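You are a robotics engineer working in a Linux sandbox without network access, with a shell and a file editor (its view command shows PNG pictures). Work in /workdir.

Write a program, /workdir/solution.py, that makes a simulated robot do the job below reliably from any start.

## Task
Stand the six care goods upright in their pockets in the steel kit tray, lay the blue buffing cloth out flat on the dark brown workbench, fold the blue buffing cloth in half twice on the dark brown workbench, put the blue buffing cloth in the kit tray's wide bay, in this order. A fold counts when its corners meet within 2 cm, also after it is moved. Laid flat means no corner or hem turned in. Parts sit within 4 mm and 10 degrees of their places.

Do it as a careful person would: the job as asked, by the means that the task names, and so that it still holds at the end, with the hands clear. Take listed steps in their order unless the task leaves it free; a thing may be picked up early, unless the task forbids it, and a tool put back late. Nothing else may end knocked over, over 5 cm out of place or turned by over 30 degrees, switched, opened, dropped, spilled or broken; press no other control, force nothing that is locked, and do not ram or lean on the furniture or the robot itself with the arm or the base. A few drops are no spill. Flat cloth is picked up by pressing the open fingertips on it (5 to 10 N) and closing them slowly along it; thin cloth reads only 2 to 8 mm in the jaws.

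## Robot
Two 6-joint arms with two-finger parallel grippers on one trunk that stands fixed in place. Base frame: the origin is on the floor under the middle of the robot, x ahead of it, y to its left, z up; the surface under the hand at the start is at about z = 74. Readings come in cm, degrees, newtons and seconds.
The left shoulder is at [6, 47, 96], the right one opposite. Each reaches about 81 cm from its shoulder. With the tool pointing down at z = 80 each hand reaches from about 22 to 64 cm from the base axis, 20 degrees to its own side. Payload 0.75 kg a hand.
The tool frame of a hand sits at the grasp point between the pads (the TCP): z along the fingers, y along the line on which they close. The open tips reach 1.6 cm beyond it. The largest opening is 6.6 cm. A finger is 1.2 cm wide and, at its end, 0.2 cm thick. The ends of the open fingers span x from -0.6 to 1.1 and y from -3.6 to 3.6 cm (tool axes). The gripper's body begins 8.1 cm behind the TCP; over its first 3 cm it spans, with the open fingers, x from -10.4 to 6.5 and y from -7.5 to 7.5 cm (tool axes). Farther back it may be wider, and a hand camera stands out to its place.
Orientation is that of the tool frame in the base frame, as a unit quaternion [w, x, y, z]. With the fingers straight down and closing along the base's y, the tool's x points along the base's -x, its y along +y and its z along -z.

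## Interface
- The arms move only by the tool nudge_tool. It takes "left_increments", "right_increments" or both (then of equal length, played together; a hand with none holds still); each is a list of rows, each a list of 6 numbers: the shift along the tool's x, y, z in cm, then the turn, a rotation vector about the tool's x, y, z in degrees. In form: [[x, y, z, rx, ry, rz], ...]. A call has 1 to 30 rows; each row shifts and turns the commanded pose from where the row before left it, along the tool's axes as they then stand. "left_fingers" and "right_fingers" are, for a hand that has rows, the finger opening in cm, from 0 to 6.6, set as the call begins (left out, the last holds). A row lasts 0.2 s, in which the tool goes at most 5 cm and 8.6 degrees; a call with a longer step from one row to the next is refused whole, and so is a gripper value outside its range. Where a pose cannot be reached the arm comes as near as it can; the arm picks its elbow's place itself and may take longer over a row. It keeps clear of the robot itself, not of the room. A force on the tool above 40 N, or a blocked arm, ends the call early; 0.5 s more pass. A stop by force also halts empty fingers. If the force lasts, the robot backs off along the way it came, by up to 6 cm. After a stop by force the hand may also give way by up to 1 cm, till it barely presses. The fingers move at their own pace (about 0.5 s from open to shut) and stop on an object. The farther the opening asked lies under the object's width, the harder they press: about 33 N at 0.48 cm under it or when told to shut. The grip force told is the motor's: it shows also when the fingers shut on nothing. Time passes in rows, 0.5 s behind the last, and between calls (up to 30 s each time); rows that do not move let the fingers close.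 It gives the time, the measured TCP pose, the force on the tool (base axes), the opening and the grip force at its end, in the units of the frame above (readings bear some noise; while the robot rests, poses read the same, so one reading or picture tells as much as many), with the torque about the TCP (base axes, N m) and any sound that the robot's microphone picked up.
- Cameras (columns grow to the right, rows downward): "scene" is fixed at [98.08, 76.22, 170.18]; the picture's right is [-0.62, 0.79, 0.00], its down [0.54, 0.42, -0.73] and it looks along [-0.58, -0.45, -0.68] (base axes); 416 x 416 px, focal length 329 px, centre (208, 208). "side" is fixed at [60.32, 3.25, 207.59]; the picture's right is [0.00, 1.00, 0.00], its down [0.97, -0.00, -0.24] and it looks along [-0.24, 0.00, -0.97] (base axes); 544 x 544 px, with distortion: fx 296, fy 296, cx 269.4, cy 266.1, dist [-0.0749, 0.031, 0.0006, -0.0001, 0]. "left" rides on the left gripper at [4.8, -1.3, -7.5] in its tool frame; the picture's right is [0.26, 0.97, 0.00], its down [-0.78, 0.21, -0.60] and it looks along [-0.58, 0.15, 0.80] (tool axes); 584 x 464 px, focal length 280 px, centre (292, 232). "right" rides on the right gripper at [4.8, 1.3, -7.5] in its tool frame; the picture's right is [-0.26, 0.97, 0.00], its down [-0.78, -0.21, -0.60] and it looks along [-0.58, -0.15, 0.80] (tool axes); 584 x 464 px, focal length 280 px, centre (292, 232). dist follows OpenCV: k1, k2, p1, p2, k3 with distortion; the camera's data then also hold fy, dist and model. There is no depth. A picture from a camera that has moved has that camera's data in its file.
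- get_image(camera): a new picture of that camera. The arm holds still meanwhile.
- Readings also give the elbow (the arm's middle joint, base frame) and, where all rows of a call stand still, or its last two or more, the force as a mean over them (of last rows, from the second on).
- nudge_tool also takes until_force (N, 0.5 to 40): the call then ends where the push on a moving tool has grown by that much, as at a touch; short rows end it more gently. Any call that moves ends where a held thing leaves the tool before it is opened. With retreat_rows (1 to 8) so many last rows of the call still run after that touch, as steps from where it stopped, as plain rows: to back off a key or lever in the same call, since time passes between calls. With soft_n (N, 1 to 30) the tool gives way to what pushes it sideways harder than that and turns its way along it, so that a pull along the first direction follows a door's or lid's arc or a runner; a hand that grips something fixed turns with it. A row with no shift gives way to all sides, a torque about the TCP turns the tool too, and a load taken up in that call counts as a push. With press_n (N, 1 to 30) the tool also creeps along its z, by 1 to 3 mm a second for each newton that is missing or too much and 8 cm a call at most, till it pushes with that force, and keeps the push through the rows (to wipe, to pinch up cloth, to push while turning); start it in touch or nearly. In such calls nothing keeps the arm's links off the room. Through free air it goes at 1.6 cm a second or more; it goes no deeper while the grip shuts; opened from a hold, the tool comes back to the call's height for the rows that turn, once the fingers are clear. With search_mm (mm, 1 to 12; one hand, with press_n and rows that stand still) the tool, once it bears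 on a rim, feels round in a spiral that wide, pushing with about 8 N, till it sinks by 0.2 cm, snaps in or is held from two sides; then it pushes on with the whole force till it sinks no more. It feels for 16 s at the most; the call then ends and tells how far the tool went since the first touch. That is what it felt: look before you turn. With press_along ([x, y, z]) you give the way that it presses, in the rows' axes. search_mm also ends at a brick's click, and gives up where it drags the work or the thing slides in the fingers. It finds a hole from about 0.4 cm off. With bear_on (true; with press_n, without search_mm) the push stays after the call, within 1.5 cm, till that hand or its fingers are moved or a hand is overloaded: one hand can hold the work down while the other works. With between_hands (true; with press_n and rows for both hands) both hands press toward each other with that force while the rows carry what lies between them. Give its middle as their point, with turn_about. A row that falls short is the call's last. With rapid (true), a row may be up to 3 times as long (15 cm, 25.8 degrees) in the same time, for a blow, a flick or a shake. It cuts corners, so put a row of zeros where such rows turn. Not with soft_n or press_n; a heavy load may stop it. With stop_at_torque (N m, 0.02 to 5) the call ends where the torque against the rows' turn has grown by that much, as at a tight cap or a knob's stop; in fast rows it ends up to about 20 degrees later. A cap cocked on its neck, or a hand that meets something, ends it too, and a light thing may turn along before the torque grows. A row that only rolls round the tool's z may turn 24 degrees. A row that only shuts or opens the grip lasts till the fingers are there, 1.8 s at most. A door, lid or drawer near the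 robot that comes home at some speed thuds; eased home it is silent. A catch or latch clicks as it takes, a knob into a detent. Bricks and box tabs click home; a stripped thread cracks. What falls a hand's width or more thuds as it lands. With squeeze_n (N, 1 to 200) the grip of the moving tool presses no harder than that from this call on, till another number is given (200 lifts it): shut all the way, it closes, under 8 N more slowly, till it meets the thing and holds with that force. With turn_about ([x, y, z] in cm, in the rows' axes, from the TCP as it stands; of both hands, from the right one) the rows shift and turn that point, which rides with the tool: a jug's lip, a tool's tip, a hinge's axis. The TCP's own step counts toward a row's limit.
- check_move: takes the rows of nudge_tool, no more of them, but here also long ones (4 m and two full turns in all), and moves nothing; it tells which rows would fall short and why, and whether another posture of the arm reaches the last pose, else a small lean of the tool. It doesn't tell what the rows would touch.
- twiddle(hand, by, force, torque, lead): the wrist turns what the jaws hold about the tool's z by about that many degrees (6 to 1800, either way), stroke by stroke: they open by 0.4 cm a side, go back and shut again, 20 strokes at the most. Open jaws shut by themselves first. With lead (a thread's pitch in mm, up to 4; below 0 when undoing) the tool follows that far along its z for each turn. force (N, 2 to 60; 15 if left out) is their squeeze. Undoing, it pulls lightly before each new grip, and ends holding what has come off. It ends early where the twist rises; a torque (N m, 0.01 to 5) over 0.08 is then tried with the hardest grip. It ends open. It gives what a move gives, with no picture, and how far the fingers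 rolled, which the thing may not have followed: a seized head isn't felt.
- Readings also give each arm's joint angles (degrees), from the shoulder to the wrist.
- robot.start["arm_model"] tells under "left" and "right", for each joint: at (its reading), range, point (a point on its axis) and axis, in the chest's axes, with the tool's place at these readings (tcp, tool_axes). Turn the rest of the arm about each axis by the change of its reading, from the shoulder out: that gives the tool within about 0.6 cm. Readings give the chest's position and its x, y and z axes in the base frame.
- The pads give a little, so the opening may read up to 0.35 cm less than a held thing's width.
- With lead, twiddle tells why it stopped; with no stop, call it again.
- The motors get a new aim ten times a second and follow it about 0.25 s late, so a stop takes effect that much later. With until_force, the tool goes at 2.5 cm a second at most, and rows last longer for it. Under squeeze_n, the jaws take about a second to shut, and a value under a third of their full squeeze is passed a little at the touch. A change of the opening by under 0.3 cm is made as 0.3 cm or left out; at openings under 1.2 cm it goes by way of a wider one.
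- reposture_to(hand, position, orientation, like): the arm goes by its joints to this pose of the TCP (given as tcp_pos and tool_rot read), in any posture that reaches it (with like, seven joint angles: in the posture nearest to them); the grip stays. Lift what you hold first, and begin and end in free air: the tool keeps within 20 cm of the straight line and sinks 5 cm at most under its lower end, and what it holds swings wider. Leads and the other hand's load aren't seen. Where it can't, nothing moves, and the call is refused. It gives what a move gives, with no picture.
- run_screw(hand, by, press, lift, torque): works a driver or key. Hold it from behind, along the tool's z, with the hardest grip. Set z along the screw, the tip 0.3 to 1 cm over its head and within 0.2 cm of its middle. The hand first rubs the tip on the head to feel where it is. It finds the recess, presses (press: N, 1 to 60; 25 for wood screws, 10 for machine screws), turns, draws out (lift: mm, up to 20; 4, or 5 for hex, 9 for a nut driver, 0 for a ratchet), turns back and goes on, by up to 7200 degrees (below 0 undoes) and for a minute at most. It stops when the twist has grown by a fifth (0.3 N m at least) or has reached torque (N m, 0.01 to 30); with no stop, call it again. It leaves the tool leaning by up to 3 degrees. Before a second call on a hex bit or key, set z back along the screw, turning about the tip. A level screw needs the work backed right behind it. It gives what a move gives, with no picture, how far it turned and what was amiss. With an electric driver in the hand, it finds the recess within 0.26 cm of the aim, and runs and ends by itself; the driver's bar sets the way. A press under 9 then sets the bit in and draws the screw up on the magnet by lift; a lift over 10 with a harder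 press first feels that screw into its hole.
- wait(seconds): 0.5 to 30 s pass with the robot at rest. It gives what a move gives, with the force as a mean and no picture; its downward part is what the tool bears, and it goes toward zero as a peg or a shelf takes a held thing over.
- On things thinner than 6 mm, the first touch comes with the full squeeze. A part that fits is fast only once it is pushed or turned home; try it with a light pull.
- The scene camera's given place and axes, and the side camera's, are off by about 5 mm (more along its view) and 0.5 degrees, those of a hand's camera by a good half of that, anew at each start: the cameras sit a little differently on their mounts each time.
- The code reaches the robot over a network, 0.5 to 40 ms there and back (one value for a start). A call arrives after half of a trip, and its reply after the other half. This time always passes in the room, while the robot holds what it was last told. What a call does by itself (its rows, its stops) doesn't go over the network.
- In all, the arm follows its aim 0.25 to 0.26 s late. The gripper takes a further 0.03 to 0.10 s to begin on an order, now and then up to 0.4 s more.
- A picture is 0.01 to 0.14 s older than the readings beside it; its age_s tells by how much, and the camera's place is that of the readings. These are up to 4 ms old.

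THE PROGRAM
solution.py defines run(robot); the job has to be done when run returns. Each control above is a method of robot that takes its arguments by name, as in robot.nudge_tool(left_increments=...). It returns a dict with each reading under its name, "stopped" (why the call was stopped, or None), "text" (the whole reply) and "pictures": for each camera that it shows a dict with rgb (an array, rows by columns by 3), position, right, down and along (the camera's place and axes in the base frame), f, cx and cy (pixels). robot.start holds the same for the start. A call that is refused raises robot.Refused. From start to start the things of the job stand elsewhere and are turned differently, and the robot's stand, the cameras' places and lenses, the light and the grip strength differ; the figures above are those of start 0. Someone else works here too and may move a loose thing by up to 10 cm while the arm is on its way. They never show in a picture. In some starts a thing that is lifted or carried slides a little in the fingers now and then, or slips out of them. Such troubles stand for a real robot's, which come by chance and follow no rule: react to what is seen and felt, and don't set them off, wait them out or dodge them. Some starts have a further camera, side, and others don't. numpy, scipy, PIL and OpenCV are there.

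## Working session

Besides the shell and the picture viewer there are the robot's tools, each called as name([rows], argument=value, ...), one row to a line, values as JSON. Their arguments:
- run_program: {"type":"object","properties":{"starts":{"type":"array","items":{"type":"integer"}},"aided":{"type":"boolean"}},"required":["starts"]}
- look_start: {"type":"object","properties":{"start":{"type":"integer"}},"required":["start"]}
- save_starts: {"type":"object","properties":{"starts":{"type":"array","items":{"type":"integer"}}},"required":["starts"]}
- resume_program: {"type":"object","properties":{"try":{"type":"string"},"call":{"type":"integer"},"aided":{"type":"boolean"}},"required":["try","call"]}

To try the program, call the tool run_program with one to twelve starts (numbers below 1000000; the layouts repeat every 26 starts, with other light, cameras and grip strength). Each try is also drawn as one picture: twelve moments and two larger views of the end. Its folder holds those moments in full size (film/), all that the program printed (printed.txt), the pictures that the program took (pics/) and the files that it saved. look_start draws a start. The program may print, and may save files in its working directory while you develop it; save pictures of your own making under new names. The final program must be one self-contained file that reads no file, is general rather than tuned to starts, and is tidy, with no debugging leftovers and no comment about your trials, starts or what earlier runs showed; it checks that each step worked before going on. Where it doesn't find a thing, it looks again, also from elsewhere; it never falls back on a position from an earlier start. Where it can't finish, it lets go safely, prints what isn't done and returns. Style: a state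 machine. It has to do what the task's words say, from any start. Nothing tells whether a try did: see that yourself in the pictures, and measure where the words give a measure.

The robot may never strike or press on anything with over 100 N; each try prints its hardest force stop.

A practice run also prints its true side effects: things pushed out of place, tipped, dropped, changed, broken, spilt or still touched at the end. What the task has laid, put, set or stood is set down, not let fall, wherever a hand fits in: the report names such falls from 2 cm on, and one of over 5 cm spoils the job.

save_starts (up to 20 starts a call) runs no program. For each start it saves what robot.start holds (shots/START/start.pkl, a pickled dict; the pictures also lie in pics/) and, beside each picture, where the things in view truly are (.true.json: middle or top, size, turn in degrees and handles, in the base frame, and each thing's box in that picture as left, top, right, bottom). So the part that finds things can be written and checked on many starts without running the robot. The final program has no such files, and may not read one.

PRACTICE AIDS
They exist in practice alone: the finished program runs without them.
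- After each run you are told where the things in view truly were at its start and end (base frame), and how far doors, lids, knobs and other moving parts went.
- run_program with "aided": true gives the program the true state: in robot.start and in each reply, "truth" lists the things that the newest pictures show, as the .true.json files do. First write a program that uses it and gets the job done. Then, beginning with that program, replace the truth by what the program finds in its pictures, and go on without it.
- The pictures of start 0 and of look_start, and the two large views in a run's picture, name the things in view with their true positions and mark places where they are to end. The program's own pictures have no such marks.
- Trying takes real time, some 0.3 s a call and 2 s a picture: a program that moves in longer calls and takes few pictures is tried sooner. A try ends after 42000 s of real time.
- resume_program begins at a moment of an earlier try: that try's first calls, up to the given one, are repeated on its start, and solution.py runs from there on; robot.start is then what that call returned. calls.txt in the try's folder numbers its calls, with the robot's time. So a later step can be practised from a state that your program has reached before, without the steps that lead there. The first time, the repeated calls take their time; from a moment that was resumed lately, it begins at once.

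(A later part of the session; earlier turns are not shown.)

```bash
cd /workdir; cat src/h_job.py src/dev2.py
```

```text
# ---------------------------------------------------------------- the job

# x, y, z, heading of the camera, lean
SURVEY_POSES = ((42, 20, 106, -25, 20), (40, 50, 106, 10, 20), (40, 8, 108, -90, 10), (34, 8, 108, -150, -15))
MORE_SURVEY_POSES = ((50, 35, 104, 0, 10), (36, 50, 106, -90, 0), (40, 20, 106, 90, 0), (36, 30, 106, 180, -10))
RIGHT_POSES = ((40, -12, 104, 45, 0), (36, -25, 102, -40, -10), (40, -14, 102, 140, 0), (44, -4, 100, 30, 30),
               (34, -18, 106, -110, 0))


class Job:
    """The state machine. Each state is a method that returns the next one."""

    def __init__(self, robot):
        self.body = Body(robot)
        self.left, self.right = self.body.arms
        self.calibration = self.world = self.grain = self.blank = None
        self.transfer = self.held = None
        self.attempts = collections.Counter()

    def run(self):
        state = self.wake
        while state:
            try:
                state = state()
            except Trouble as trouble:
                state = self.recover(state, trouble)

    def attempt(self, what, limit):
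        """Count a try at something; false once it has been tried too often."""
        self.attempts[what] += 1
        return self.attempts[what] <= limit

    def visit(self, arm, poses):
        """Look from those of the poses, all high above the bench, that are in reach."""
        views = []
        for x, y, z, yaw, lean in poses:
            q = arm.joints_for(Pose([x, y, z], pointing_down(yaw, lean)), np.zeros(6))
            if q is not None:
                self.body.travel(arm, q, fingers=OPEN)
                views.append(self.body.look(arm))
        return views

    # getting to know the bench and the arms

    def wake(self):
        for arm in self.body.arms:
            self.body.synchronise(arm)
        return self.find_tray

    def guess_tray(self):
        """The tray's rough place by the fixed cameras, or by the left hand's if they do not show it well."""
        for arm in self.body.arms:
            self.body.park(arm)
        guesses = [search_tray(self.body.picture(camera)) for camera in self.body.fixed_cameras]
        if max(score for score, _ in guesses) < 0.3 or not self.attempt("tray by the fixed cameras", 2):
            self.attempts["tray by the fixed cameras"] = 0
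            guesses = [search_tray(view) for view in self.visit(self.left, MORE_SURVEY_POSES)]
        return max(guesses, key=lambda guess: guess[0])[1]

    def find_tray(self):
        for arm in self.body.arms:
            arm.errors[:] = 0
        self.calibration = Calibration(self.body.arms, self.guess_tray())
        return self.calibrate_left

    def calibrate_left(self):
        """Learn the left arm's faults from how it sees the tray from several sides."""
        arm, calibration = self.left, self.calibration
        self.blank = self.body.look(arm)
        views, options, good = [self.blank], calibration.viewpoints(arm, self.blank), 0
        while good < 5:
            if not options or len(views) > good + 3:
                raise Trouble("the tray is not where it was seen")
            q, _ = options.pop(int(np.argmax([calibration.gain(arm, *option) for option in options])))
            self.body.travel(arm, q, fingers=OPEN)
            views.append(self.body.look(arm))
            align_view(views[-1], calibration.tray)
            share, information = fit_view(views[-1], calibration.tray)
            good += share > 0.7 and calibration.add(arm, views[-1], information)
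        arm.mount = fit_mount(arm, views)
        self.world = World(calibration.tray)
        return self.survey

    def calibrate_right(self):
        """Learn the right arm's faults from the bench's mottle, as the left hand's camera charted it."""
        arm = self.right
        self.body.park(self.left)
        views, good = self.visit(arm, RIGHT_POSES), 0
        for view in views:
            view.pose = arm.camera_at(view.q)[0]
            matches, information = fit_to_bench(view, self.grain)
            good += matches >= 12 and self.calibration.add(arm, view, information, of_tray=False)
        if good < 3:
            raise Trouble("the right hand's camera does not know the bench again")
        arm.mount = fit_mount(arm, views)
        self.body.park(arm)
        return self.choose

    def locate_tray(self):
        """Look at the whole tray with the empty left hand, and find it anew if it has been moved. Returns the view."""
        arm, world = self.left, self.world
        self.body.park(self.right)
        for tries in range(4):
            places = list(itertools.islice(arm.viewpoints(world.tray.apply([STRIP / 2, 0, FOAM]), (28, 33, 38), 87), 8))
            if not places:
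                break
            self.body.travel(arm, places[tries * 3 % len(places)], fingers=OPEN)
            view = self.body.look(arm)
            world.tray_touched()
            if world.track_tray(view):
                return view
            world.move_tray(search_tray(view, world.tray.p[:2] - 34, world.tray.p[:2] + 34)[1])
            world.tray_touched(3)
            if world.track_tray(view):
                return view
            world.move_tray(self.guess_tray())
        raise Trouble("the tray is not found")

    # the goods

    def seated(self, view, pocket):
        """The good that a view shows standing in a pocket, or None."""
        world, view = self.world, copy.copy(view)
        thing = world.in_pocket(pocket)
        seat, distance = thing.pose, norm(thing.middle - view.pose.p)
        for other in world.things:
            if other.pocket not in (None, pocket) and norm(other.middle - view.pose.p) < distance:
                view.hide(other.points, 2)
        if view.shows(view.project(thing.points[thing.points[:, 2] > FOAM])).mean() < 0.5:
            return None
        thing.fit(view, np.eye(3), (0.2, 0.2, 0.4, 2, 2, 2), 0.5)
        miss = seat.twist_to(thing.pose)
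        P('  seated', pocket, '%.2f %.2f' % (thing.score, thing.sharpness), miss)
        least = 0.3 if any(other.pocket == pocket and other.checked for other in world.things) else 0.62
        return thing if thing.score > least and norm(miss[:2]) < 0.7 and miss[2] < 0.6 and norm(miss[3:5]) < 9 else None

    def identify(self, views):
        """Work out from the views which goods stand in their pockets and where the others are."""
        world = self.world
        world.things = [world.in_pocket(pocket, True) for pocket in range(len(POCKETS))
                        if any(self.seated(view, pocket) for view in views)]
        for name, kind in KINDS.items():
            placed = [thing for thing in world.things if thing.kind is kind]
            lacking, loose = sum(pocket[0] == name for pocket in POCKETS) - len(placed), []
            for upright in (True, False):
                if sum(thing.score > 0.8 for thing in loose) < lacking:
                    for level, view in itertools.product((BENCH, FLOOR, FOAM), views):
                        loose += spot(view, kind, lambda p: world.on_bench(p) and world.level_at(p) == level, level, upright)
                    loose = distinct([thing for thing in loose if thing.score > 0.6
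                                      and all(norm(thing.middle - other.middle) > 3 for other in placed)], views)
            world.things += loose[:lacking]

    def survey(self):
        """Find the tray and all the goods, in their pockets or not."""
        views = [self.locate_tray()] + self.visit(self.left, SURVEY_POSES)
        if self.grain is None:
            grains = [bench_grain(view) for view in views]
            self.grain = sum(grain for grain, _ in grains) / np.maximum(sum(bare for _, bare in grains), 1)
        self.identify(views)
        if len(self.world.things) < len(POCKETS):
            views += self.visit(self.left, MORE_SURVEY_POSES)
            self.identify(views)
        self.world.chart(views)
        for t in self.world.things: P(t.kind.name, t.pocket, round(t.score, 2), t.middle, round(heading(t.pose.R[:, 0])), t.upright)
        return self.choose if self.right.mount is not self.right.given_mount else self.calibrate_right

    def choose(self):
        loose = [thing for thing in self.world.things if thing.pocket is None and self.attempts[thing.kind.name] < 14]
        self.transfer = plan_next(self.world, self.body.arms, loose)
        if self.transfer is None:
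            done = sum(thing.pocket is not None for thing in self.world.things) == len(POCKETS)
            return self.finish if done or not self.attempt("look for more goods", 2) else self.survey
        self.attempts[self.transfer.thing.kind.name] += 1
        t = self.transfer; P('PLAN', t.thing.kind.name, t.arm.side, 'lean', t.lean, 'askew', t.askew, 'width', t.width, 'pocket', t.pocket, t.thing.middle, '->', t.target.p, 'cost %.1f' % t.cost)
        return self.approach

    def approach(self):
        """Bring the open hand near the thing and look at it closely."""
        transfer, body = self.transfer, self.body
        arm, thing = transfer.arm, transfer.thing
        body.park(body.other(arm))
        body.rise(arm)
        body.travel(arm, transfer.viewpoint(self.blank), 85, transfer.wide)
        view, before = body.look(arm), thing.pose
        others = spot(view, thing.kind, lambda p: norm(p - thing.middle) < 4, thing.points[:, 2].min(), thing.upright)
        thing.refit(view)
        P('  close look %.2f' % thing.score, before.twist_to(thing.pose), [round(o.score, 2) for o in others])
        if others and others[0].score > max(thing.score + 0.03, 0.7):
            thing.pose = others[0].pose
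            return self.choose
        if thing.score < 0.55:
            raise Trouble("the %s is not where it was seen" % thing.kind.name)
        if any(arm.joints_for(tool, transfer.joints) is None for tool in transfer.way_in()):
            return self.choose
        return self.grip

    def grip(self):
        """Lower the fingers round the thing, shut them and lift it a little."""
        transfer, body = self.transfer, self.body
        arm, thing = transfer.arm, transfer.thing
        high, standoff, tool = transfer.way_in()
        body.travel(arm, arm.joints_for(high, transfer.joints), 85)
        body.move(arm, [standoff], 2.0)
        body.settle([arm], 0.4)
        view = body.look(arm)
        P('  standoff %.2f %.2f' % (view.shows(view.project(thing.points)).mean(), thing.agreement(view)))
        if view.shows(view.project(thing.points)).mean() > 0.5 and thing.agreement(view) < 0.35:
            raise Trouble("the %s is not under the hand" % thing.kind.name)
        body.move(arm, [tool], 1.0)
        before = thing.pose
        thing.fit(body.look(arm), np.eye(3), (1, 1, 0.2, 0.3, 0.3, 5 * bool(thing.kind.symmetry) + 0.1), 0.6)
        P('  at grasp %.2f %.2f' % (thing.score, thing.sharpness), before.twist_to(thing.pose), 'tool miss', arm.tool.twist_to(thing.pose @ transfer.approach))
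        if thing.score < 0.45:
            raise Trouble("the %s is not between the fingers" % thing.kind.name)
        tool = thing.pose @ transfer.approach
        if norm(arm.tool.p - tool.p) > 0.3 and arm.joints_for(tool) is not None:
            body.move(arm, [tool], 0.6, free=False)
            body.settle([arm], 0.3)
        body.fingers([arm], 0.0, squeeze_n=thing.kind.squeeze)
        P('  gripped', arm.opening, arm.grip, arm.tool.twist_to(tool))
        if not transfer.width - 0.6 < arm.opening < transfer.width + 0.5 + abs(transfer.askew) / 20:
            raise Trouble("the fingers did not close on the %s" % thing.kind.name)
        if transfer.askew:
            thing.pose = resting(thing.kind, about_z(transfer.askew) @ thing.pose.R, thing.middle[:2]).pose
            return self.release
        self.held = transfer.grasp.inverse()
        body.move(arm, [arm.tool_at(arm.goal).shifted(3.0 * UP)], 1.0, free=False)
        self.look_at_held()
        return self.carry

    def holds(self):
        return self.held is not None and self.transfer.arm.opening > self.transfer.width - 0.7

    def look_at_held(self):
        """Measure how the thing sits in the fingers; returns the view."""
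        arm, kind = self.transfer.arm, self.transfer.thing.kind
        if not self.holds():
            raise Trouble("the %s has left the fingers" % kind.name)
        view, tool = self.body.look(arm), arm.tool
        thing = Thing(kind, tool @ self.held).refit_held(view, tool)
        before = self.held
        if thing.score > 0.45:
            self.held = tool.inverse() @ thing.pose
        LOG[-1]['held'] = (kind.name, thing.pose.p, thing.pose.R)
        P('  held %.2f %.2f' % (thing.score, thing.sharpness), before.twist_to(self.held), arm.opening)
        view.hide(thing.points, 5)
        return view

    def carry(self):
        transfer = self.transfer
        arm = transfer.arm
        end = (transfer.target @ self.held.inverse()).shifted((3.6 if transfer.pocket is not None else 2.0) * UP)
        joints = arm.line(transfer.path(self.world, arm.tool_at(arm.goal), end, self.held), 2.2)
        if joints is None:
            high = arm.joints_for(end.shifted(6 * UP), np.zeros(6))
            if high is None:
                raise Trouble("the %s hand cannot carry the %s there" % (arm.side, transfer.thing.kind.name))
            self.body.rise(arm, 90)
            self.body.travel(arm, high, 90)
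            self.body.move(arm, [end], 2.0)
        else:
            self.body.follow({arm: joints})
        return self.set_down if transfer.pocket is None else self.seat

    def set_down(self):
        """Stand the held thing on the bench."""
        transfer, body = self.transfer, self.body
        arm, kind = transfer.arm, transfer.thing.kind
        self.look_at_held()
        tool = transfer.target @ self.held.inverse()
        body.move(arm, [tool.shifted(1.0 * UP)], 1.2)
        body.settle([arm], 0.3)
        body.move(arm, [tool.shifted(-0.35 * UP)], 0.4, free=False)
        transfer.thing.pose = resting(kind, transfer.target.R, (arm.tool @ self.held).apply(kind.middle)[:2]).pose
        P('  set down', (arm.tool @ self.held).p, arm.force)
        return self.release

    def seat(self):
        """Line the held thing up over its pocket by sight and ease it in, a corner first."""
        transfer, body, world = self.transfer, self.body, self.world
        arm, place = transfer.arm, world.tray.inverse() @ transfer.target
        tool_for = lambda pose: seat @ pose @ self.held.inverse()
        straight = lambda height: tool_for(Pose(height * UP, np.eye(3)))
        height = lambda: seat.local((arm.tool @ self.held).p)[2]
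        seat = transfer.target
        for tries in range(5):
            world.tray_touched(1.0 if tries else 0.5)
            sighting = world.track_tray(self.look_at_held())
            for rise in (7, 12):
                if (not sighting or sighting[1] > 0.12) and arm.joints_for(straight(rise)) is not None:
                    body.move(arm, [straight(rise)], 2.0)
                    sighting = world.track_tray(self.look_at_held()) or sighting
            if not sighting:
                raise Trouble("the tray is not where it was seen")
            seat, transfer.target = sighting[0] @ place, world.tray @ place
            entries = transfer.entries(world, self.held)
            if not entries:
                break
            above, *inward = entries[tries // 2 % len(entries)]
            body.move(arm, [tool_for(above.shifted(0.8 * UP))], 1.6)
            body.move(arm, [tool_for(above)], 0.5)
            sighting = world.track_tray(self.look_at_held()) or sighting
            seat = sighting[0] @ place
            P('  ABOVE', len(entries), turn_of(above.R), (seat.inverse() @ arm.tool @ self.held).twist_to(above), 'doubt %.2f' % sighting[1])
            body.move(arm, [tool_for(inward[0])], 0.3, free=False)
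            P('  DIP', (seat.inverse() @ arm.tool @ self.held).twist_to(inward[0]), arm.force)
            body.move(arm, [tool_for(pose) for pose in inward[1:]], 0.35, free=False)
            self.look_at_held()
            P('  UPRIGHT', (seat.inverse() @ arm.tool @ self.held).twist_to(inward[-1]), arm.force)
            if height() < 1.55 and (arm.tool @ self.held).R[2, 2] > 0.985:
                lowest = max(0.05, FOAM + 0.1 - straight(0).apply(finger_points(1, 0))[:, 2].min())
                body.move(arm, [straight(0.7), straight(min(lowest, 0.7))], 0.4, free=False)
                P('  HOME %.2f' % lowest, (seat.inverse() @ arm.tool @ self.held).p, arm.force)
                if height() < lowest + 0.6:
                    transfer.thing.pose, transfer.thing.pocket = transfer.target, transfer.pocket
                    return self.release
            body.move(arm, [arm.tool_at(arm.goal).shifted(2.4 * UP)], 0.6, free=False)
        raise Trouble("the %s does not go into its pocket" % transfer.thing.kind.name)

    def release(self):
        """Let go and back off; what was put in a pocket is checked."""
        transfer, body = self.transfer, self.body
        arm = transfer.arm
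        body.fingers([arm], transfer.wide if transfer.pocket is None else transfer.loose)
        self.held = None
        body.move(arm, [transfer.standoff(arm.tool_at(arm.goal))], 1.2, free=False)
        body.rise(arm)
        if transfer.pocket is not None:
            body.fingers([arm], OPEN)
            close = body.look(arm)
            views = (close, self.locate_tray())
            P('  TRUE', [(t['centre'], t['yaw'], t['tilt']) for t in true(transfer.thing.kind.name)], self.world.tray.p)
            if not any(self.seated(view, transfer.pocket) for view in views):
                raise Trouble("the %s does not sit in its pocket" % transfer.thing.kind.name)
            transfer.thing.checked = True
        return self.choose

    def put_aside(self):
        """Stand the held thing somewhere on the bench, to be taken anew."""
        transfer = copy.copy(self.transfer)
        arm = transfer.arm
        foot = (arm.tool @ self.held).apply(transfer.thing.kind.points)[:, 2].min()
        self.body.move(arm, [arm.tool_at(arm.goal).shifted(max(RIM + 0.4 - foot, 0) * UP)], 0.8, free=False)
        self.look_at_held()
        transfer.thing.pose, transfer.joints = arm.tool @ self.held, arm.goal
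        transfer.grasp = transfer.approach = self.held.inverse()
        transfer = plan_standing(self.world, [transfer], self.left.shoulder[:2])
        if transfer is None:
            raise Trouble("there is no place to stand the %s" % self.transfer.thing.kind.name)
        self.transfer = transfer
        return self.carry

    # when a step fails

    def recover(self, state, trouble):
        P('TROUBLE', state.__name__, trouble)
        if not self.attempt("trouble", 14):
            return None
        if self.holds():
            return self.put_aside
        return self.back_off

    def back_off(self):
        """Open the hands, lift them clear and look at everything anew."""
        self.held = None
        for arm in self.body.arms:
            if arm.tool.p[2] < 90 and self.transfer and arm is self.transfer.arm:
                self.body.fingers([arm], max(arm.opening, self.transfer.loose))
            self.body.rise(arm)
        return self.survey if self.world else self.find_tray

    def finish(self):
        P('DONE', [t.pocket for t in self.world.things])
        for arm in self.body.arms:
            self.body.rise(arm)
            self.body.park(arm)


def run(robot):
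    Job(robot).run()


import pickle, time
LOG=[]; OUT=open('out.txt','w'); T0=time.time()
np.set_printoptions(linewidth=200,suppress=True,precision=2)
class Spy:
    def __init__(s,r): s.r=r; s.start=r.start; s.Refused=r.Refused; s.clock=r.start.get('clock',0); s.truth=r.start.get('truth'); s.n=0; s.last=r.start; SPY.append(s)
    def __getattr__(s,name):
        def call(**k):
            try: r=getattr(s.r,name)(**k)
            except s.Refused as e: P('REFUSED',name,str(e)[:200]); s.n+=1; raise
            s.n+=1; s.clock=r.get('clock',s.clock); s.truth=r.get('truth',s.truth)
            if 'clock' in r: s.last=r
            extra={k:v for k,v in r.items() if k not in ('text','pictures','truth','stopped','clock','chest position','chest axes') and not k.startswith(('left_','right_')) and 'joints allow' not in k}
            if extra and name!='get_image': P('EXTRA',name,str(extra)[:400])
            if r.get('stopped'): P('STOPPED',name,r['stopped'])
            return r
        return call
SPY=[]
def P(*a): print('[%d %.0fs]'%(SPY[0].n,SPY[0].clock),*a,file=OUT,flush=True)
def true(name): return [t for t in (SPY[0].truth or []) if name in t['name']]
_look=Body.look
def look(self,arm):
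    v=_look(self,arm); v.n=SPY[0].n
    LOG.append(dict(n=SPY[0].n,side=arm.side,q=arm.q.copy(),pose=(v.pose.p,v.pose.R),mount=(arm.mount.p,arm.mount.R),opening=arm.opening,truth=SPY[0].truth,errors=arm.errors.copy(),tint=v.bench_tint))
    return v
Body.look=look
STOPS=[]
_send=Body.send
def send(self,rows,fingers=None,**o):
    b={a:a.q.copy() for a in rows}; _send(self,rows,fingers,**o)
    for a in rows: STOPS.append(dict(n=SPY[0].n,side=a.side,before=b[a],q=a.q.copy(),goal=a.goal.copy(),aim=a.aim.copy(),drift=a.drift.copy(),loads=a.loads(a.q),give=a.give.copy(),rows=len(rows[a]),force=a.force.copy()))
Body.send=send
def dump(**k): pickle.dump(dict(log=LOG,stops=STOPS,start={a:b for a,b in SPY[0].start.items() if a!='pictures'},**k),open('log.pkl','wb'))
class Saver(pickle.Pickler):
    def persistent_id(s,o):
        if isinstance(o,type) and globals().get(o.__name__) is o and o.__module__==Pose.__module__: return ('cls',o.__name__)
        if isinstance(o,Spy): return ('robot',)
        if isinstance(o,Kind): return ('kind',o.name)
class Loader(pickle.Unpickler):
    def persistent_load(s,p): return globals()[p[1]] if p[0]=='cls' else SPY[0] if p[0]=='robot' else KINDS[p[1]]
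def mark(r): return [r['clock']]+list(r['left_tcp_pos'])+list(r['right_tcp_pos'])
def keep(job,state):
    """checkpoint before a state"""
    with open('ck_%d.pkl'%SPY[0].n,'wb') as f:
        pickle.dump(dict(n=SPY[0].n,mark=mark(SPY[0].last),state=state),f)
        j=copy.copy(job); j.grain=None; j.calibration=None
        if j.blank is not None:
            j.blank=copy.copy(j.blank)
            for k in ('smooth','shade','tint','tint_bounds'): setattr(j.blank,k,None)
            j.blank.likenesses={}
        Saver(f).dump(j)
def revive():
    import glob
    m=np.array(mark(SPY[0].start)); best=[]
    for f in glob.glob('/workdir/ck/*.pkl')+glob.glob('/workdir/runs/*/ck_*.pkl'):
        h=pickle.load(open(f,'rb')); d=np.abs(np.array(h['mark'])-m); best.append((d[0]*0.05+d[1:].sum(),f))
    d,f=min(best,key=lambda b:(round(b[0],2),[-ord(c) for c in b[1]]))
    if d>1.0: f=BASE
    with open(f,'rb') as fh:
        h=pickle.load(fh); job=Loader(fh).load()
    SPY[0].n=h['n']; P('REVIVED',f,'%.2f'%d,h['state'])
    if 'clock' in SPY[0].start: job.body.note(SPY[0].start)
    if d>1.0:
        SPY[0].n=CALL
        for arm in job.body.arms: job.body.synchronise(arm)
    return job,h['state']
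BASE=CALL=None
KEEP=set()
def drive(job,state):
    while state:
        if state.__name__ in KEEP: keep(job,state.__name__)
        try: state=state()
        except Trouble as trouble: state=job.recover(state,trouble)
def main(robot):
    if 'arm_model' in robot.start:
        job=Job(robot); drive(job,job.wake)
    else:
        job,state=revive(); drive(job,getattr(job,state))
def run(robot):
    robot=Spy(robot)
    try: main(robot)
    except Exception:
        import traceback; P(traceback.format_exc()); print('EXC')
    P('real',time.time()-T0)
    dump()
```

```bash
cd /workdir; cat exp/cx.py exp/c1.py exp/c7.py exp/c8.py; cat show.sh mk.sh
```

```text
# cloth experiment helpers (truth guided)
FINGERTIP = vec(0.35, 0, TIP)
def tip_pose(point, R): return Pose(point - R @ FINGERTIP, R)
def tip(arm): return arm.tool.apply(FINGERTIP)
def gtip(arm): return arm.tool_at(arm.goal).apply(FINGERTIP)
def holding(arm, point, yaw, least=0):
    out = heading(point - arm.shoulder)
    for lean in np.arange(least, 80, 1.0):
        pose = tip_pose(point, pointing_down(yaw, lean, out))
        reach = pose.apply(arm.model.wrist) - arm.shoulder
        if norm(reach) < 54: break
    return pose
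def softness(arm):
    J=arm.model.jacobian(arm.goal)[1][2]
    return float((J**2*vec(0.16,0.16,0.19,0.5,0.5,0.5)).sum()*0.573)
class X:
    def __init__(s,job):
        s.job=job; s.b=job.body; s.L,s.R=job.left,job.right; s.yaw={}
        s.b.picture('side'); t=true('steel kit tray')[0]
        s.T=Pose(job.world.tray.p-vec(*t['centre'][:2],0),np.eye(3)); P('gauge',s.T.p)
    def cloth(s,tag='',cams=('side',)):
        for c in cams: s.b.picture(c)
        t=true('blue')[0]; c=s.T.apply(np.array(t['own_corners']))
        P(tag,'open',t['lies_open'],'top',t['top_z'],c.round(1).tolist(),'sides',[round(norm(c[i]-c[i-1]),1) for i in (1,2,3,0)],'diag',round(norm(c[0]-c[2]),1),round(norm(c[1]-c[3]),1))
        s.t=t; return c
    def pinch_pose(s,arm,point,closing,free=0,quiet=False):
        best=None
        for d in sorted(range(-free,free+1,10),key=abs):
            for side in (90,-90):
                yaw=closing+d+side; out=heading(point-arm.shoulder)
                for lean in range(0,50,4):
                    lean*=np.sign(np.cos(np.radians(yaw-out)))
                    pose=tip_pose(point,pointing_down(yaw,lean)); q=arm.joints_for(pose,np.zeros(6))
                    if q is not None and q[2]>28 and q[1]<67 and arm.joints_for(pose.shifted(8*UP),q) is not None:
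                        cost=abs(lean)+abs(d)/2+abs(wrap(yaw-out))/10
                        if best is None or cost<best[0]: best=(cost,pose,q,yaw,lean)
                        break
        s.yaw[arm]=best[3]
        if not quiet: P('  pinch pose',arm.side,point,'yaw',round(best[3]),'lean',best[4])
        return best[1:3]
    def pinch(s,what,opening=3.5,force=8.0,squeeze=60,look=True):
        """what: {arm:(point,closing,free)}"""
        b=s.b; poses={}
        for arm,(point,closing,free) in what.items():
            pose,q=s.pinch_pose(arm,vec(*point[:2],BENCH),closing,free); poses[arm]=pose
            b.rise(arm,80); b.travel(arm,arm.joints_for(pose.shifted(8*UP),q),81,opening)
        b.move_both({a:[p.shifted(1.5*UP)] for a,p in poses.items()},2.0)
        b.settle(list(poses),0.3)
        soft={a:softness(a) for a in poses}; depth={a:force*soft[a]-0.2 for a in poses}
        b.move_both({a:[p.shifted(-depth[a]*UP)] for a,p in poses.items()},0.5,free=False)
        for k in range(2):
            if all(abs(a.force[2]-force)<3 for a in poses): break
            P('  adjust',[(a.side,a.force[2],round(soft[a],3),tip(a)[2].round(2)) for a in poses])
            for a in poses: depth[a]+=(force-a.force[2])*soft[a]*0.8*(abs(a.force[2]-force)>2)
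            b.move_both({a:[p.shifted(-depth[a]*UP)] for a,p in poses.items()},0.5,free=False)
        for a in poses:
            P('  pressed',a.side,tip(a),a.force)
            if look: b.look(a)
        b.send({a:[[0.0]*6] for a in poses},0.0,squeeze_n=squeeze)
        for a in poses: P('  shut',a.side,tip(a),a.force,a.opening,a.grip)
        b.move_both({a:[p.shifted(2.5*UP)] for a,p in poses.items()},0.8,free=False)
        for a in poses:
            P('  lifted',a.side,tip(a),a.force,a.opening,a.grip)
            if look: b.look(a)
    def go(s,paths,step=3.0,yaws=None,least=0,free=False):
        """paths: {arm:[tip points]}"""
        poses={}
        n=None
        for arm,pts in paths.items():
            pts=[gtip(arm)]+[np.array(p,float) for p in pts]; y0=s.yaw[arm]; y1=(yaws or {}).get(arm,y0); y1=y0+wrap(y1-y0)
            fine=[a+(b-a)*t for a,b in zip(pts,pts[1:]) for t in ((0.34,0.67,1) if len(pts)<5 else (1,))]
            poses[arm]=[holding(arm,p,y0+(y1-y0)*(i+1)/len(fine),least) for i,p in enumerate(fine)]; s.yaw[arm]=y1
        s.b.move_both(poses,step,free=free)
        P('  at',*[(a.side,tip(a).round(1).tolist(),(tip(a)-gtip(a)).round(1).tolist(),a.force.tolist(),a.opening,a.grip) for a in paths])
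    def drop(s,arms,opening=3.0,up=8):
        s.b.fingers(arms,opening)
        s.b.move_both({a:[a.tool_at(a.goal).shifted(up*UP)] for a in arms},2.0,free=False)
    def overview(s,arm,point,d=(34,38,42,46)):
        s.b.rise(arm); s.b.travel(arm,next(arm.viewpoints(vec(*point[:2],BENCH),d)),fingers=OPEN); return s.b.look(arm)
def trial(x,what,opening=4.0,force=8.0,squeeze=60,roll=0.0,steps=None,look=False,tag=''):
    b=x.b; poses={}
    for arm,(point,closing) in what.items():
        pose,q=x.pinch_pose(arm,vec(*point[:2],BENCH),closing,0,quiet=True)
        poses[arm]=tip_pose(vec(*point[:2],BENCH),pose.R@turn((roll,0,0)))
        if norm(arm.tool.p-pose.p)>14 or norm(turn_of(arm.tool.R@pose.R.T))>40: b.travel(arm,arm.joints_for(pose.shifted(5*UP),q),78,opening)
    b.move_both({a:[p.shifted(3*UP),p.shifted(1.0*UP)] for a,p in poses.items()},2.5,fingers=opening)
    b.move_both({a:[p.shifted(-(force*softness(a)*0.8-0.2)*UP)] for a,p in poses.items()},0.5,free=False)
    info={a:'F %.0f z %.2f roll %.1f M %.2f'%(a.force[2],tip(a)[2],np.degrees(a.tool.R[2,1]),np.array(SPY[0].last[a.side+'_moment'])@a.tool.R[:,0]) for a in poses}
    if look:
        for a in poses: b.look(a)
    t0=SPY[0].clock
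    try:
        for o in steps or [0.0]: b.send({a:[[0.0]*6] for a in poses},o,squeeze_n=squeeze)
    except Slip as e: P('slip in closing',str(e)[:60])
    for a in poses: info[a]+=' shut %.2f/%.0f in %.1fs'%(a.opening,a.grip,SPY[0].clock-t0)
    try: b.move_both({a:[p.shifted(2.5*UP)] for a,p in poses.items()},1.0,free=False)
    except Slip as e: P('slip',str(e)[:40])
    for a in poses:
        n=b.look(a).n if look else 0
        P('TRIAL',tag,'o',opening,a.side,info[a],'lifted %.2f/%.0f'%(a.opening,a.grip),n)
    try: b.move_both({a:[p.shifted(0.8*UP)] for a,p in poses.items()},1.5,free=False)
    except Slip as e: P('slip',str(e)[:40])
    b.send({a:[[0.0]*6] for a in poses},opening)
    b.move_both({a:[p.shifted(3*UP)] for a,p in poses.items()},2.5,free=False)
def main(robot):
    job,state=revive(); experiment(job)
def drag_lay(x,yc,w,far,near,h,step=2.0):
    L,R=x.L,x.R
    x.go({L:[(far,yc+w/2,74+h+3)],R:[(far,yc-w/2,74+h+3)]}); x.b.wait(1.0)
    path=[(far+(near-far)*t,75.2+(h+1.8)*(1-t)) for t in np.linspace(0,1,8)[1:]]
    e=[0]*(len(path)-2)+[0.4,0.8]
    x.go({L:[(a,yc+w/2-k,z) for (a,z),k in zip(path,e)],R:[(a,yc-w/2+k,z) for (a,z),k in zip(path,e)]},step)
def sides(c):
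    far=sorted(sorted(c,key=lambda p:-p[0])[:2],key=lambda p:-p[1]); near=sorted(sorted(c,key=lambda p:p[0])[:2],key=lambda p:-p[1])
    v=unit((far[0]-far[1])*vec(1,1,0)); return far,near,np.cross(v,UP),v
def stretch(x,yc,w,z=106,xx=45):
    L,R=x.L,x.R
    for k in range(8):
        x.go({L:[(xx,yc+w/2,z)],R:[(xx,yc-w/2,z)]})
        lag=w-(tip(L)[1]-tip(R)[1])
        if lag>0.7: return w-lag
        w+=1.5
    return w
def arc(a,b,height,end=75.4,n=9):
    return [vec(*(a[:2]+(b[:2]-a[:2])*t),a[2]+(end-a[2])*t+height*np.sin(np.pi*t)**0.8) for t in np.linspace(0,1,n+1)[1:-1]]+[vec(*b[:2],end)]
def watch_drop(x,arms,opening=3.0):
    x.b.fingers(arms,opening)
    for up in (0,2,3,4):
        if up: x.b.move_both({a:[a.tool_at(a.goal).shifted(up*UP)] for a in arms},1.5,free=False)
        for a in arms: x.b.look(a)
        x.cloth('drop+%d'%up)
def first(x):
    L,R=x.L,x.R
    c=x.cloth('start'); m=x.T.apply(x.t['centre'])
    inside=lambda i,d=1.6: c[i]+d*unit((m-c[i])*vec(1,1,0))
    x.pinch({L:(inside(3),heading(m-c[3])+90,40),R:(inside(1),heading(m-c[1])+90,40)},look=False)
    x.go({L:[gtip(L)+12*UP,(42,10,102)],R:[gtip(R)+12*UP,(42,-20,102)]},yaws={L:-90,R:90})
def variant():
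    L=open('/workdir/variants.txt').read().strip().split('\n'); open('/workdir/variants.txt','w').write('\n'.join(L[1:]+L[:1])); P('VARIANT',L[0]); return eval('dict(%s)'%L[0])
def press(x,poses,opening,force=7):
    b=x.b
    for arm,pose in poses.items():
        if norm(arm.tool.p-pose.p)>14 or norm(turn_of(arm.tool.R@pose.R.T))>40:
            b.rise(arm,80); b.travel(arm,arm.joints_for(pose.shifted(6*UP),np.zeros(6)),79,opening)
    b.move_both({a:[p.shifted(3*UP),p.shifted(1.0*UP)] for a,p in poses.items()},2.5,fingers=opening)
    b.settle(list(poses),0.25)
    b.move_both({a:[p.shifted(-(force*softness(a)*0.8-0.2)*UP)] for a,p in poses.items()},0.5,free=False)
    P('  pressed',*[(a.side,tip(a).round(1).tolist(),a.force.tolist()) for a in poses])
def gather(x,shifts,opening,steps=(0.0,),**o):
    """close while shifting"""
    b=x.b; start={a:a.tool_at(a.goal) for a in shifts}; before=opening
    for s in steps:
        t0=SPY[0].clock; n=max(1,int(round((before-s)/0.8)))
        j={a:a.line([start[a].shifted(sh*(1-s/opening))],1,n) for a,sh in shifts.items()}
        try: b.send({a:a.rows_along(p) for a,p in j.items()},s,**o)
        except Slip as e: P('slip',str(e)[:60])
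        P('  closing',s,'%.1fs'%(SPY[0].clock-t0),*[(a.side,a.opening,a.grip,a.force.tolist()) for a in shifts]); before=s
def state_of(x,arms,tag):
    P('  '+tag,*[(a.side,tip(a).round(1).tolist(),a.force.tolist(),a.opening,a.grip) for a in arms])
def cloth_likeness(view):
    tint=view.tint-view.bench_tint.astype(np.float32); blueness=tint[...,1]-tint[...,0]
    return np.clip(np.minimum((blueness+0.3*tint[...,2]-0.42)/0.3,(blueness-0.12)/0.1)+0.5,0,1)
def see_corner(view,guess,out,z=BENCH+0.1,r=5):
    ch=Chart(guess[:2]-r,guess[:2]+r,0.08); px=view.project(ch.points(z))
    m=cv2.morphologyEx(((sample(cloth_likeness(view),px)>0.5)&view.shows(px)).astype(np.uint8),cv2.MORPH_OPEN,np.ones((3,3),np.uint8))
    n,lab,st,_=cv2.connectedComponentsWithStats(m); pts=ch.xy[lab==1+st[1:,4].argmax()]
    return vec(*pts[(pts@out[:2]).argmax()],BENCH)
def peek(x,what,back=4.5,up=5,z=BENCH+0.1):
    """what {arm:(corner,outward,yaw)}"""
    b=x.b; res={}; poses={}
    for a,(c,out,yaw) in what.items():
        for lean in range(0,50,4):
            pose=tip_pose(vec(*c[:2],BENCH+up)+back*direction(yaw)*(1-lean/60),pointing_down(yaw,lean,heading(c-a.shoulder))); q=a.joints_for(pose,np.zeros(6))
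            if q is not None and q[2]>24: break
        b.rise(a,79); b.travel(a,q,78,OPEN)
    for a,(c,out,yaw) in what.items():
        res[a]=see_corner(b.look(a),c,out,z); P('  corner',a.side,res[a],'vs truth',res[a]-c)
    return res
def experiment(job):
    x=X(job); L,R=x.L,x.R
    first(x)
    drag_lay(x,-7,41,58,34,22); x.cloth('laid')
    x.drop([L,R],4.5)
    c=x.cloth('released'); m=x.T.apply(x.t['centre'])
    inside=lambda i,d=2.0: c[i]+d*unit((m-c[i])*vec(1,1,0))
    x.pinch({L:(inside(2),heading(m-c[2])+90,60),R:(inside(1,1.2),heading(m-c[1])+90,40)},look=False)
    x.go({L:[gtip(L)+12*UP,(42,7,106)],R:[gtip(R)+12*UP,(42,-21,106)]},yaws={L:-90,R:90}); x.cloth('up')
    w=stretch(x,-7,31)
    drag_lay(x,-7,w,65,29,28); x.cloth('laid')
    x.drop([L,R],4.5); c=x.cloth('round2')
    far,near,u,v=sides(c); d,e=0.8,2.6
    x.pinch({L:(far[0]-d*u-e*v,heading(v),0),R:(far[1]-d*u+e*v,heading(v),0)},opening=4.0)
    x.go({L:[gtip(L)+12*UP,(55,8,106)],R:[gtip(R)+12*UP,(55,-22,106)]},yaws={L:0,R:0}); x.cloth('up')
    w=stretch(x,-7,30,xx=55); x.b.look(L); x.b.look(R)
    drag_lay(x,-7,w,65,29,28); x.cloth('laid')
    watch_drop(x,[L,R],4.5)
    x.b.park(L); x.overview(R,(43,-7),(42,46,50)); c=x.cloth('flat'); keep(job,'flat')
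BASE='/workdir/runs/014_start1/ck_277.pkl'; CALL=317
def best_hold(arm,point,outward,opening,plough,roll,facing=(90,-90),tilt=0):
    hs=[Hold(arm,on_bench(point),outward,opening,plough,roll,f,tilt) for f in facing]
    return [h for h in hs if h.joints is not None and abs(h.joints[5])<165]
def choose(a,b=None):
    if b is None: return [min(a,key=lambda h:h.lean+abs(h.joints[5])/10)]
    opts=[(min(arms_apart((h.arm,h.joints),(g.arm,g.joints)),5)*-8+h.lean+g.lean+(abs(h.joints[5])+abs(g.joints[5]))/10,h,g) for h in a for g in b]
    _,h,g=min(opts,key=lambda o:o[0]); P('  holds',*[(k.arm.side,k.point.round(1).tolist(),k.lean,k.joints.round().tolist()) for k in (h,g)],'apart %.1f'%arms_apart((h.arm,h.joints),(g.arm,g.joints)))
    return [h,g]
def take(x,holds,F=8,shut=1.0,ff=0.0,quiet=False):
    b=x.b
    for h in holds:
        a=h.arm
        if norm(a.tool.p-h.point)<12 and norm(turn_of(a.tool.R@h.R.T))<40: continue
        b.rise(a,80); back=unit(flat(a.shoulder-h.point))
        b.travel(a,a.joints_for(h.tool(h.opening).shifted(8*UP+8*back),h.joints),79,h.opening)
    b.move_both({h.arm:[h.tool(h.opening).shifted(4*UP),h.tool(h.opening).shifted(1.2*UP)] for h in holds},2.5,fingers=holds[0].opening); b.settle([h.arm for h in holds],0.25)
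    b.follow({h.arm:list(np.linspace(h.arm.goal,h.pressing(h.opening,F),5)[1:]) for h in holds},free=False)
    if not quiet: P('  pressed',*[(h.arm.side,(h.arm.tool.p-h.tool(h.opening).p).round(1).tolist(),h.arm.force.tolist()) for h in holds])
    o=holds[0].opening; steps=[t for t in o-shut*np.arange(1,6) if t>1.2]+[0.0]; before=o
    for t in steps:
        b.follow({h.arm:[h.pressing(s,F,ff*(h.plough>0.7)) for s in np.linspace(before,t,2 if t else 3)[1:]] for h in holds},t,free=False); before=t
    x.lag=[(round((h.arm.tool.p-h.tool(0).p)@h.outward,1),round((h.arm.tool.p-h.tool(0).p)[2],1),h.arm.opening) for h in holds]
    if not quiet: P('  shut',x.lag)
    b.move_both({h.arm:[h.tool(0).shifted(3*UP)] for h in holds},1.0,fingers=0.0,free=False)
    if not quiet: state_of(x,[h.arm for h in holds],'lifted')
def go(x,carry,stations,step=2.5):
    x.b.move_both(carry.paths([vec(*s) for s in stations]),step,free=False)
    P('  at',*[(a.side,tip(a).round(1).tolist(),(tip(a)-gtip(a)).round(1).tolist(),a.opening,a.grip) for a in [h.arm for h in carry.holds]])
def fold(x,holds,h,ang,end,run,pull=0.0,low=1.3,o=3.0,look=True,tag='',F=8,floor=BENCH,out=1.0):
    b=x.b; take(x,holds,F); C=Carry(holds); m=C.middle; s=C.span; start=vec(*end)-run
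    go(x,C,[(*m[:2],BENCH+7,0,s+pull),(*m[:2],BENCH+h,0,s+pull),(*start,floor+h,ang,s+pull)]); b.wait(1.0); x.cloth('hang',('side','scene'))
    go(x,C,[(*start,floor+h,ang,s+pull),(*end,floor+low,ang,s)],2.0); x.cloth('down')
    if look:
        for g in holds: b.look(g.arm)
    b.send({g.arm:[[0.0]*6] for g in holds},o); x.cloth('open')
    Z=about_z(ang); away=lambda g:Z@unit(g.point-m)*out
    b.move_both({g.arm:[g.arm.tool_at(g.arm.goal).shifted(3*UP+away(g)),g.arm.tool_at(g.arm.goal).shifted(12*UP+3*away(g)+3*unit(flat(g.arm.shoulder-g.point)))] for g in holds},1.5,free=False)
    c=x.cloth('folded'); D=[norm(c[i]-c[j]) for i in range(4) for j in range(i)]; P('RESULT',tag,np.sort(D).round(1))
    if look:
        for g in holds: b.look(g.arm)
    return c
def two_layer(x,c):
    pairs=((0,1),(2,3)) if norm(c[0]-c[1])<norm(c[0]-c[3]) else ((0,3),(1,2))
    A,B=[(c[i]+c[j])/2 for i,j in pairs]; v=unit(flat(B-A)); u=np.cross(v,UP); m=x.T.apply(x.t['centre'])
    u*=np.sign((A-m)@u); return (A+B)/2,u
def experiment(job):
    x=X(job); L,R=x.L,x.R; b=x.b; k=variant(); d=vec(0,0.3,0)
    for a in (L,R): b.rise(a,82); b.park(a)
    b.send({a:[[0.0]*6] for a in (L,R)},4.0,squeeze_n=200)
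    if k.get('first',1):
        c=x.cloth('flat'); far,near,u,v=sides(c); F,N=(far[0]+far[1])/2+d,(near[0]+near[1])/2+d; phi=k.get('phi',-30)
        if k.get('edge1'): H=choose(best_hold(L,N+3*u,-u,4,1,8),best_hold(R,F-3*u,u,4,1,8))
        else: H=choose(best_hold(L,N+2*u,v,4,0.5,0),best_hold(R,F-2*u,v,4,0.5,0))
        fold(x,H,21,phi-heading(u),k.get('end',(38,-17)),25*direction(phi-90)[:2],0.6,o=4.0,tag='one'); keep(job,'half')
    W=19.35
    c=x.cloth('half'); E,u=two_layer(x,c); E=E+d; v=np.cross(UP,u)
    di=k.get('di',3); sp=best_hold(R,E-(W-2.5)*u,-u,di+1,1,k.get('roll',12)) if k.get('edge2') else best_hold(R,E-(W-1.8)*u,v,4,0.5,0,tilt=20)
    H=choose(best_hold(L,E+(0.3-di)*u,u,di+1,1,k.get('roll',12)),sp)
    fold(x,H,17,90-heading(u),(33,-4),vec(-21,0),k.get('pull',0.3),tag='two'); keep(job,'quarter')
np.set_printoptions(legacy='1.25')
def plough(x,arm,E,u,do=1.2,depth=2.2,o=3.5,F=7,roll=7,speed=0.3,look=False,slow=7,ff=0.8):
    b=x.b
    h=choose(best_hold(arm,E+(do-o)*u,u,o,1,roll))[0]
    if norm(arm.tool.p-h.point)>12: b.travel(arm,arm.joints_for(h.tool(o).shifted(8*UP+8*unit(flat(arm.shoulder-h.point))),h.joints),79,o)
    b.move(arm,[h.tool(o).shifted(3*UP),h.tool(o).shifted(1.0*UP)],2.5,fingers=o); b.settle([arm],0.25)
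    b.follow({arm:list(np.linspace(arm.goal,h.pressing(o,F),5)[1:])},free=False)
    if look: b.look(arm)
    p0=h.point.copy(); start=h.tool(o).p; gone=lambda:(start-arm.tool.p)@u; cmd=0; log=[]
    for k in range(4):
        lack=do+depth-gone()
        if lack<0.4: break
        path=[]
        for c in np.linspace(cmd,cmd+lack,int(lack/speed)+2)[1:]: h.point=p0-c*u; path.append(h.pressing(o,F,ff))
        cmd+=lack; b.follow({arm:path},free=False); log.append((round(gone(),1),round((arm.tool.p-start)[2],2),round(arm.force[2])))
    if look: b.look(arm)
    at=gone(); path=[]
    for s in np.linspace(0,1,9)[1:]: h.point=p0-cmd*u+o*u*(1-KEEP_OUTER); path.append(h.pressing(o*(1-s),F,ff*(1-s)) if KEEP_OUTER else None)
    h.plough=1-SHARE; h.point=p0-cmd*u+SHARE*o*u
    path=[h.pressing(o*(1-s),F,ff*(1-s*SHARE)) for s in np.linspace(0,1,9)[1:]]
    t0=SPY[0].clock; b.send({arm:arm.rows_along(path)},0.0,squeeze_n=slow); log.append(('shut',round(SPY[0].clock-t0,1),round(gone()-o/2-do,1),arm.opening,arm.grip))
    if look: b.look(arm)
    b.send({arm:[[0.0]*6]},0.0,squeeze_n=200); log.append((arm.opening,arm.grip))
    h.point=on_bench(arm.tool.apply(FINGERTIP)); return h,log
KEEP_OUTER=1; SHARE=0.5
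def experiment(job):
    global SHARE
    x=X(job); L,R=x.L,x.R; b=x.b; d=vec(0,0.3,0); b.park(R)
    for i,k in enumerate(variant()['t']):
        b.picture('side'); x.t=true('blue')[0]; c=x.T.apply(np.array(x.t['own_corners'])); E,u=two_layer(x,c); v=np.cross(UP,u); E=E+d+v*(1.3*(i%3-1))
        out=((c[0]+c[1]-c[2]-c[3])/2)@u; E=on_bench(E+abs(out)/2*u); SHARE=k.pop('share',0.5)
        try:
            h,log=plough(x,L,E,u,**k)
            b.move(L,[h.tool(0).shifted(6*UP-1*u)],1.5,free=False)
        except Slip: P('slip')
        w=b.look(L); LOG[-1]['edge']=(E,u); P('TRIAL',k,SHARE,'lean',h.lean,'out %.1f'%out,log,L.opening,L.grip)
        back=(E-h.point)@u
        b.move(L,[h.tool(0).shifted(1.2*UP+(back-1.5)*u)],1.5,free=False); b.send({L:[[0.0]*6]},3.0); b.move(L,[h.tool(0).shifted(6*UP+(back+1)*u)],2.5,free=False)
#!/bin/bash
# show.sh cols scale run... : logs + hand pictures
c=$1; s=$2; shift; shift; fs=""
for r in "$@"; do d=$(ls -d runs/${r}_start*); tail -n +3 $d/out.txt | sed 's/ sides.*//' | grep -v '^\[.*\] real' | cut -c1-200; fs="$fs $(ls $d/pics/*_left.png $d/pics/*_right.png 2>/dev/null | sort -t/ -k4 -V | tail -${N:-99})"; done
python3 mont.py v/a.jpg $c $s $fs
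#!/bin/bash
cat "$@" > solution.py; python3 -c "import ast;ast.parse(open('solution.py').read())"
```

```bash
cd /workdir; cat exp/c5.py | head -30; for d in runs/027*; do grep TRIAL $d/out.txt | cut -c1-170; done; ls runs | tr '\n' ' '
```

```text
BASE='/workdir/runs/014_start1/ck_277.pkl'; CALL=345
def experiment(job):
    x=X(job); L,R=x.L,x.R; b=x.b
    for i,(di,do,F,roll) in enumerate(variant()['t']):
        c=x.cloth('strip'); A,B=(c[0]+c[1])/2,(c[2]+c[3])/2; v=unit((B-A)*vec(1,1,0)); u=np.cross(v,UP); o=di+do
        E={R:vec(*(A+4.5*v+do*u)[:2],BENCH),L:vec(*(B-4.0*v+do*u)[:2],BENCH)}
        Rs={a:turn(roll*np.cross(-u,UP))@x.pinch_pose(a,E[a],heading(u),0,True)[0].R for a in E}
        def at(a,p,op):
            side=np.sign(Rs[a][:,1]@u); return Pose(p-Rs[a]@vec(0.35,side*(op/2+0.15),TIP),Rs[a])
        poses={a:at(a,E[a],o) for a in E}
        press(x,poses,o,F); sink={a:a.tool_at(a.goal).p-poses[a].p for a in E}
        steps=[s for s in (o-1.0,o-2.0,o-3.0,o-4.0) if s>1.2]+[0.0]
        try:
            for s in steps:
                j={a:a.line([at(a,E[a]-(o-s)*u,s).shifted(sink[a])],1,1 if s else 2) for a in E}
                b.send({a:a.rows_along(p) for a,p in j.items()},s)
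        except Slip as e: P('slip')
        state_of(x,E,'closing')
        held={a:at(a,E[a]-o*u,0) for a in E}
        try: b.move_both({a:[held[a].shifted(8*UP-3*u)] for a in E},1.2,free=False)
        except Slip as e: P('slip')
        c=x.cloth('up'); P('TRIAL',di,do,F,roll,'R %.2f/%.0f'%(R.opening,R.grip),c[[0,1],2],'L %.2f/%.0f'%(L.opening,L.grip),c[[3,2],2]); b.look(L); b.look(R)
        b.move_both({a:[held[a].shifted(1.5*UP+0.5*u)] for a in E},1.5,free=False); b.send({a:[[0.0]*6] for a in E},2.5); b.move_both({a:[held[a].shifted(6*UP+2*u)] for a in E},2.5,free=False)
    x.cloth('strip'); b.look(L); b.look(R)
[355 462s] TRIAL 2 4 8 fast 1.5s 0.22/33 lifted 0.22/33
[364 473s] TRIAL 2 6.5 8 fast 2.6s 0.85/33 lifted 0.34/33
[378 488s] TRIAL 2 4 18 fast slip lifted 0.00/26
[390 500s] TRIAL 2 4 8 slow 2.1s 0.43/33 lifted 0.42/33
[399 510s] TRIAL 2 6.5 8 slow 2.1s 0.27/28 lifted 0.27/28
003_start0 004_start0 004_start11 004_start3 005_start1 006_start1 007_start1 007_start2 007_start20 007_start7 008_start0 008_start3 008_start5 008_start9 009_start18 009_start3 009_start7 010_start0 010_start7 011_start0 011_start1 011_start22 011_start7 012_start0 012_start20 012_start22 012_start7 013_start11 013_start17 013_start24 013_start25 013_start3 013_start5 014_start1 014_start10 014_start12 014_start13 014_start14 014_start2 014_start24 014_start4 014_start5 014_start6 014_start8 014_start9 015_start1 016_start1 017_start1 018_start1 019_start1 020_start1 021_start1 022_start1 023_start1 024_start1 025_start1 026_start1 027_start1 028_start1 029_start1 030_start1 031_start1 032_start1 033_start1 034_start1 035_start1 036_start1 037_start1 038_start1 
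```

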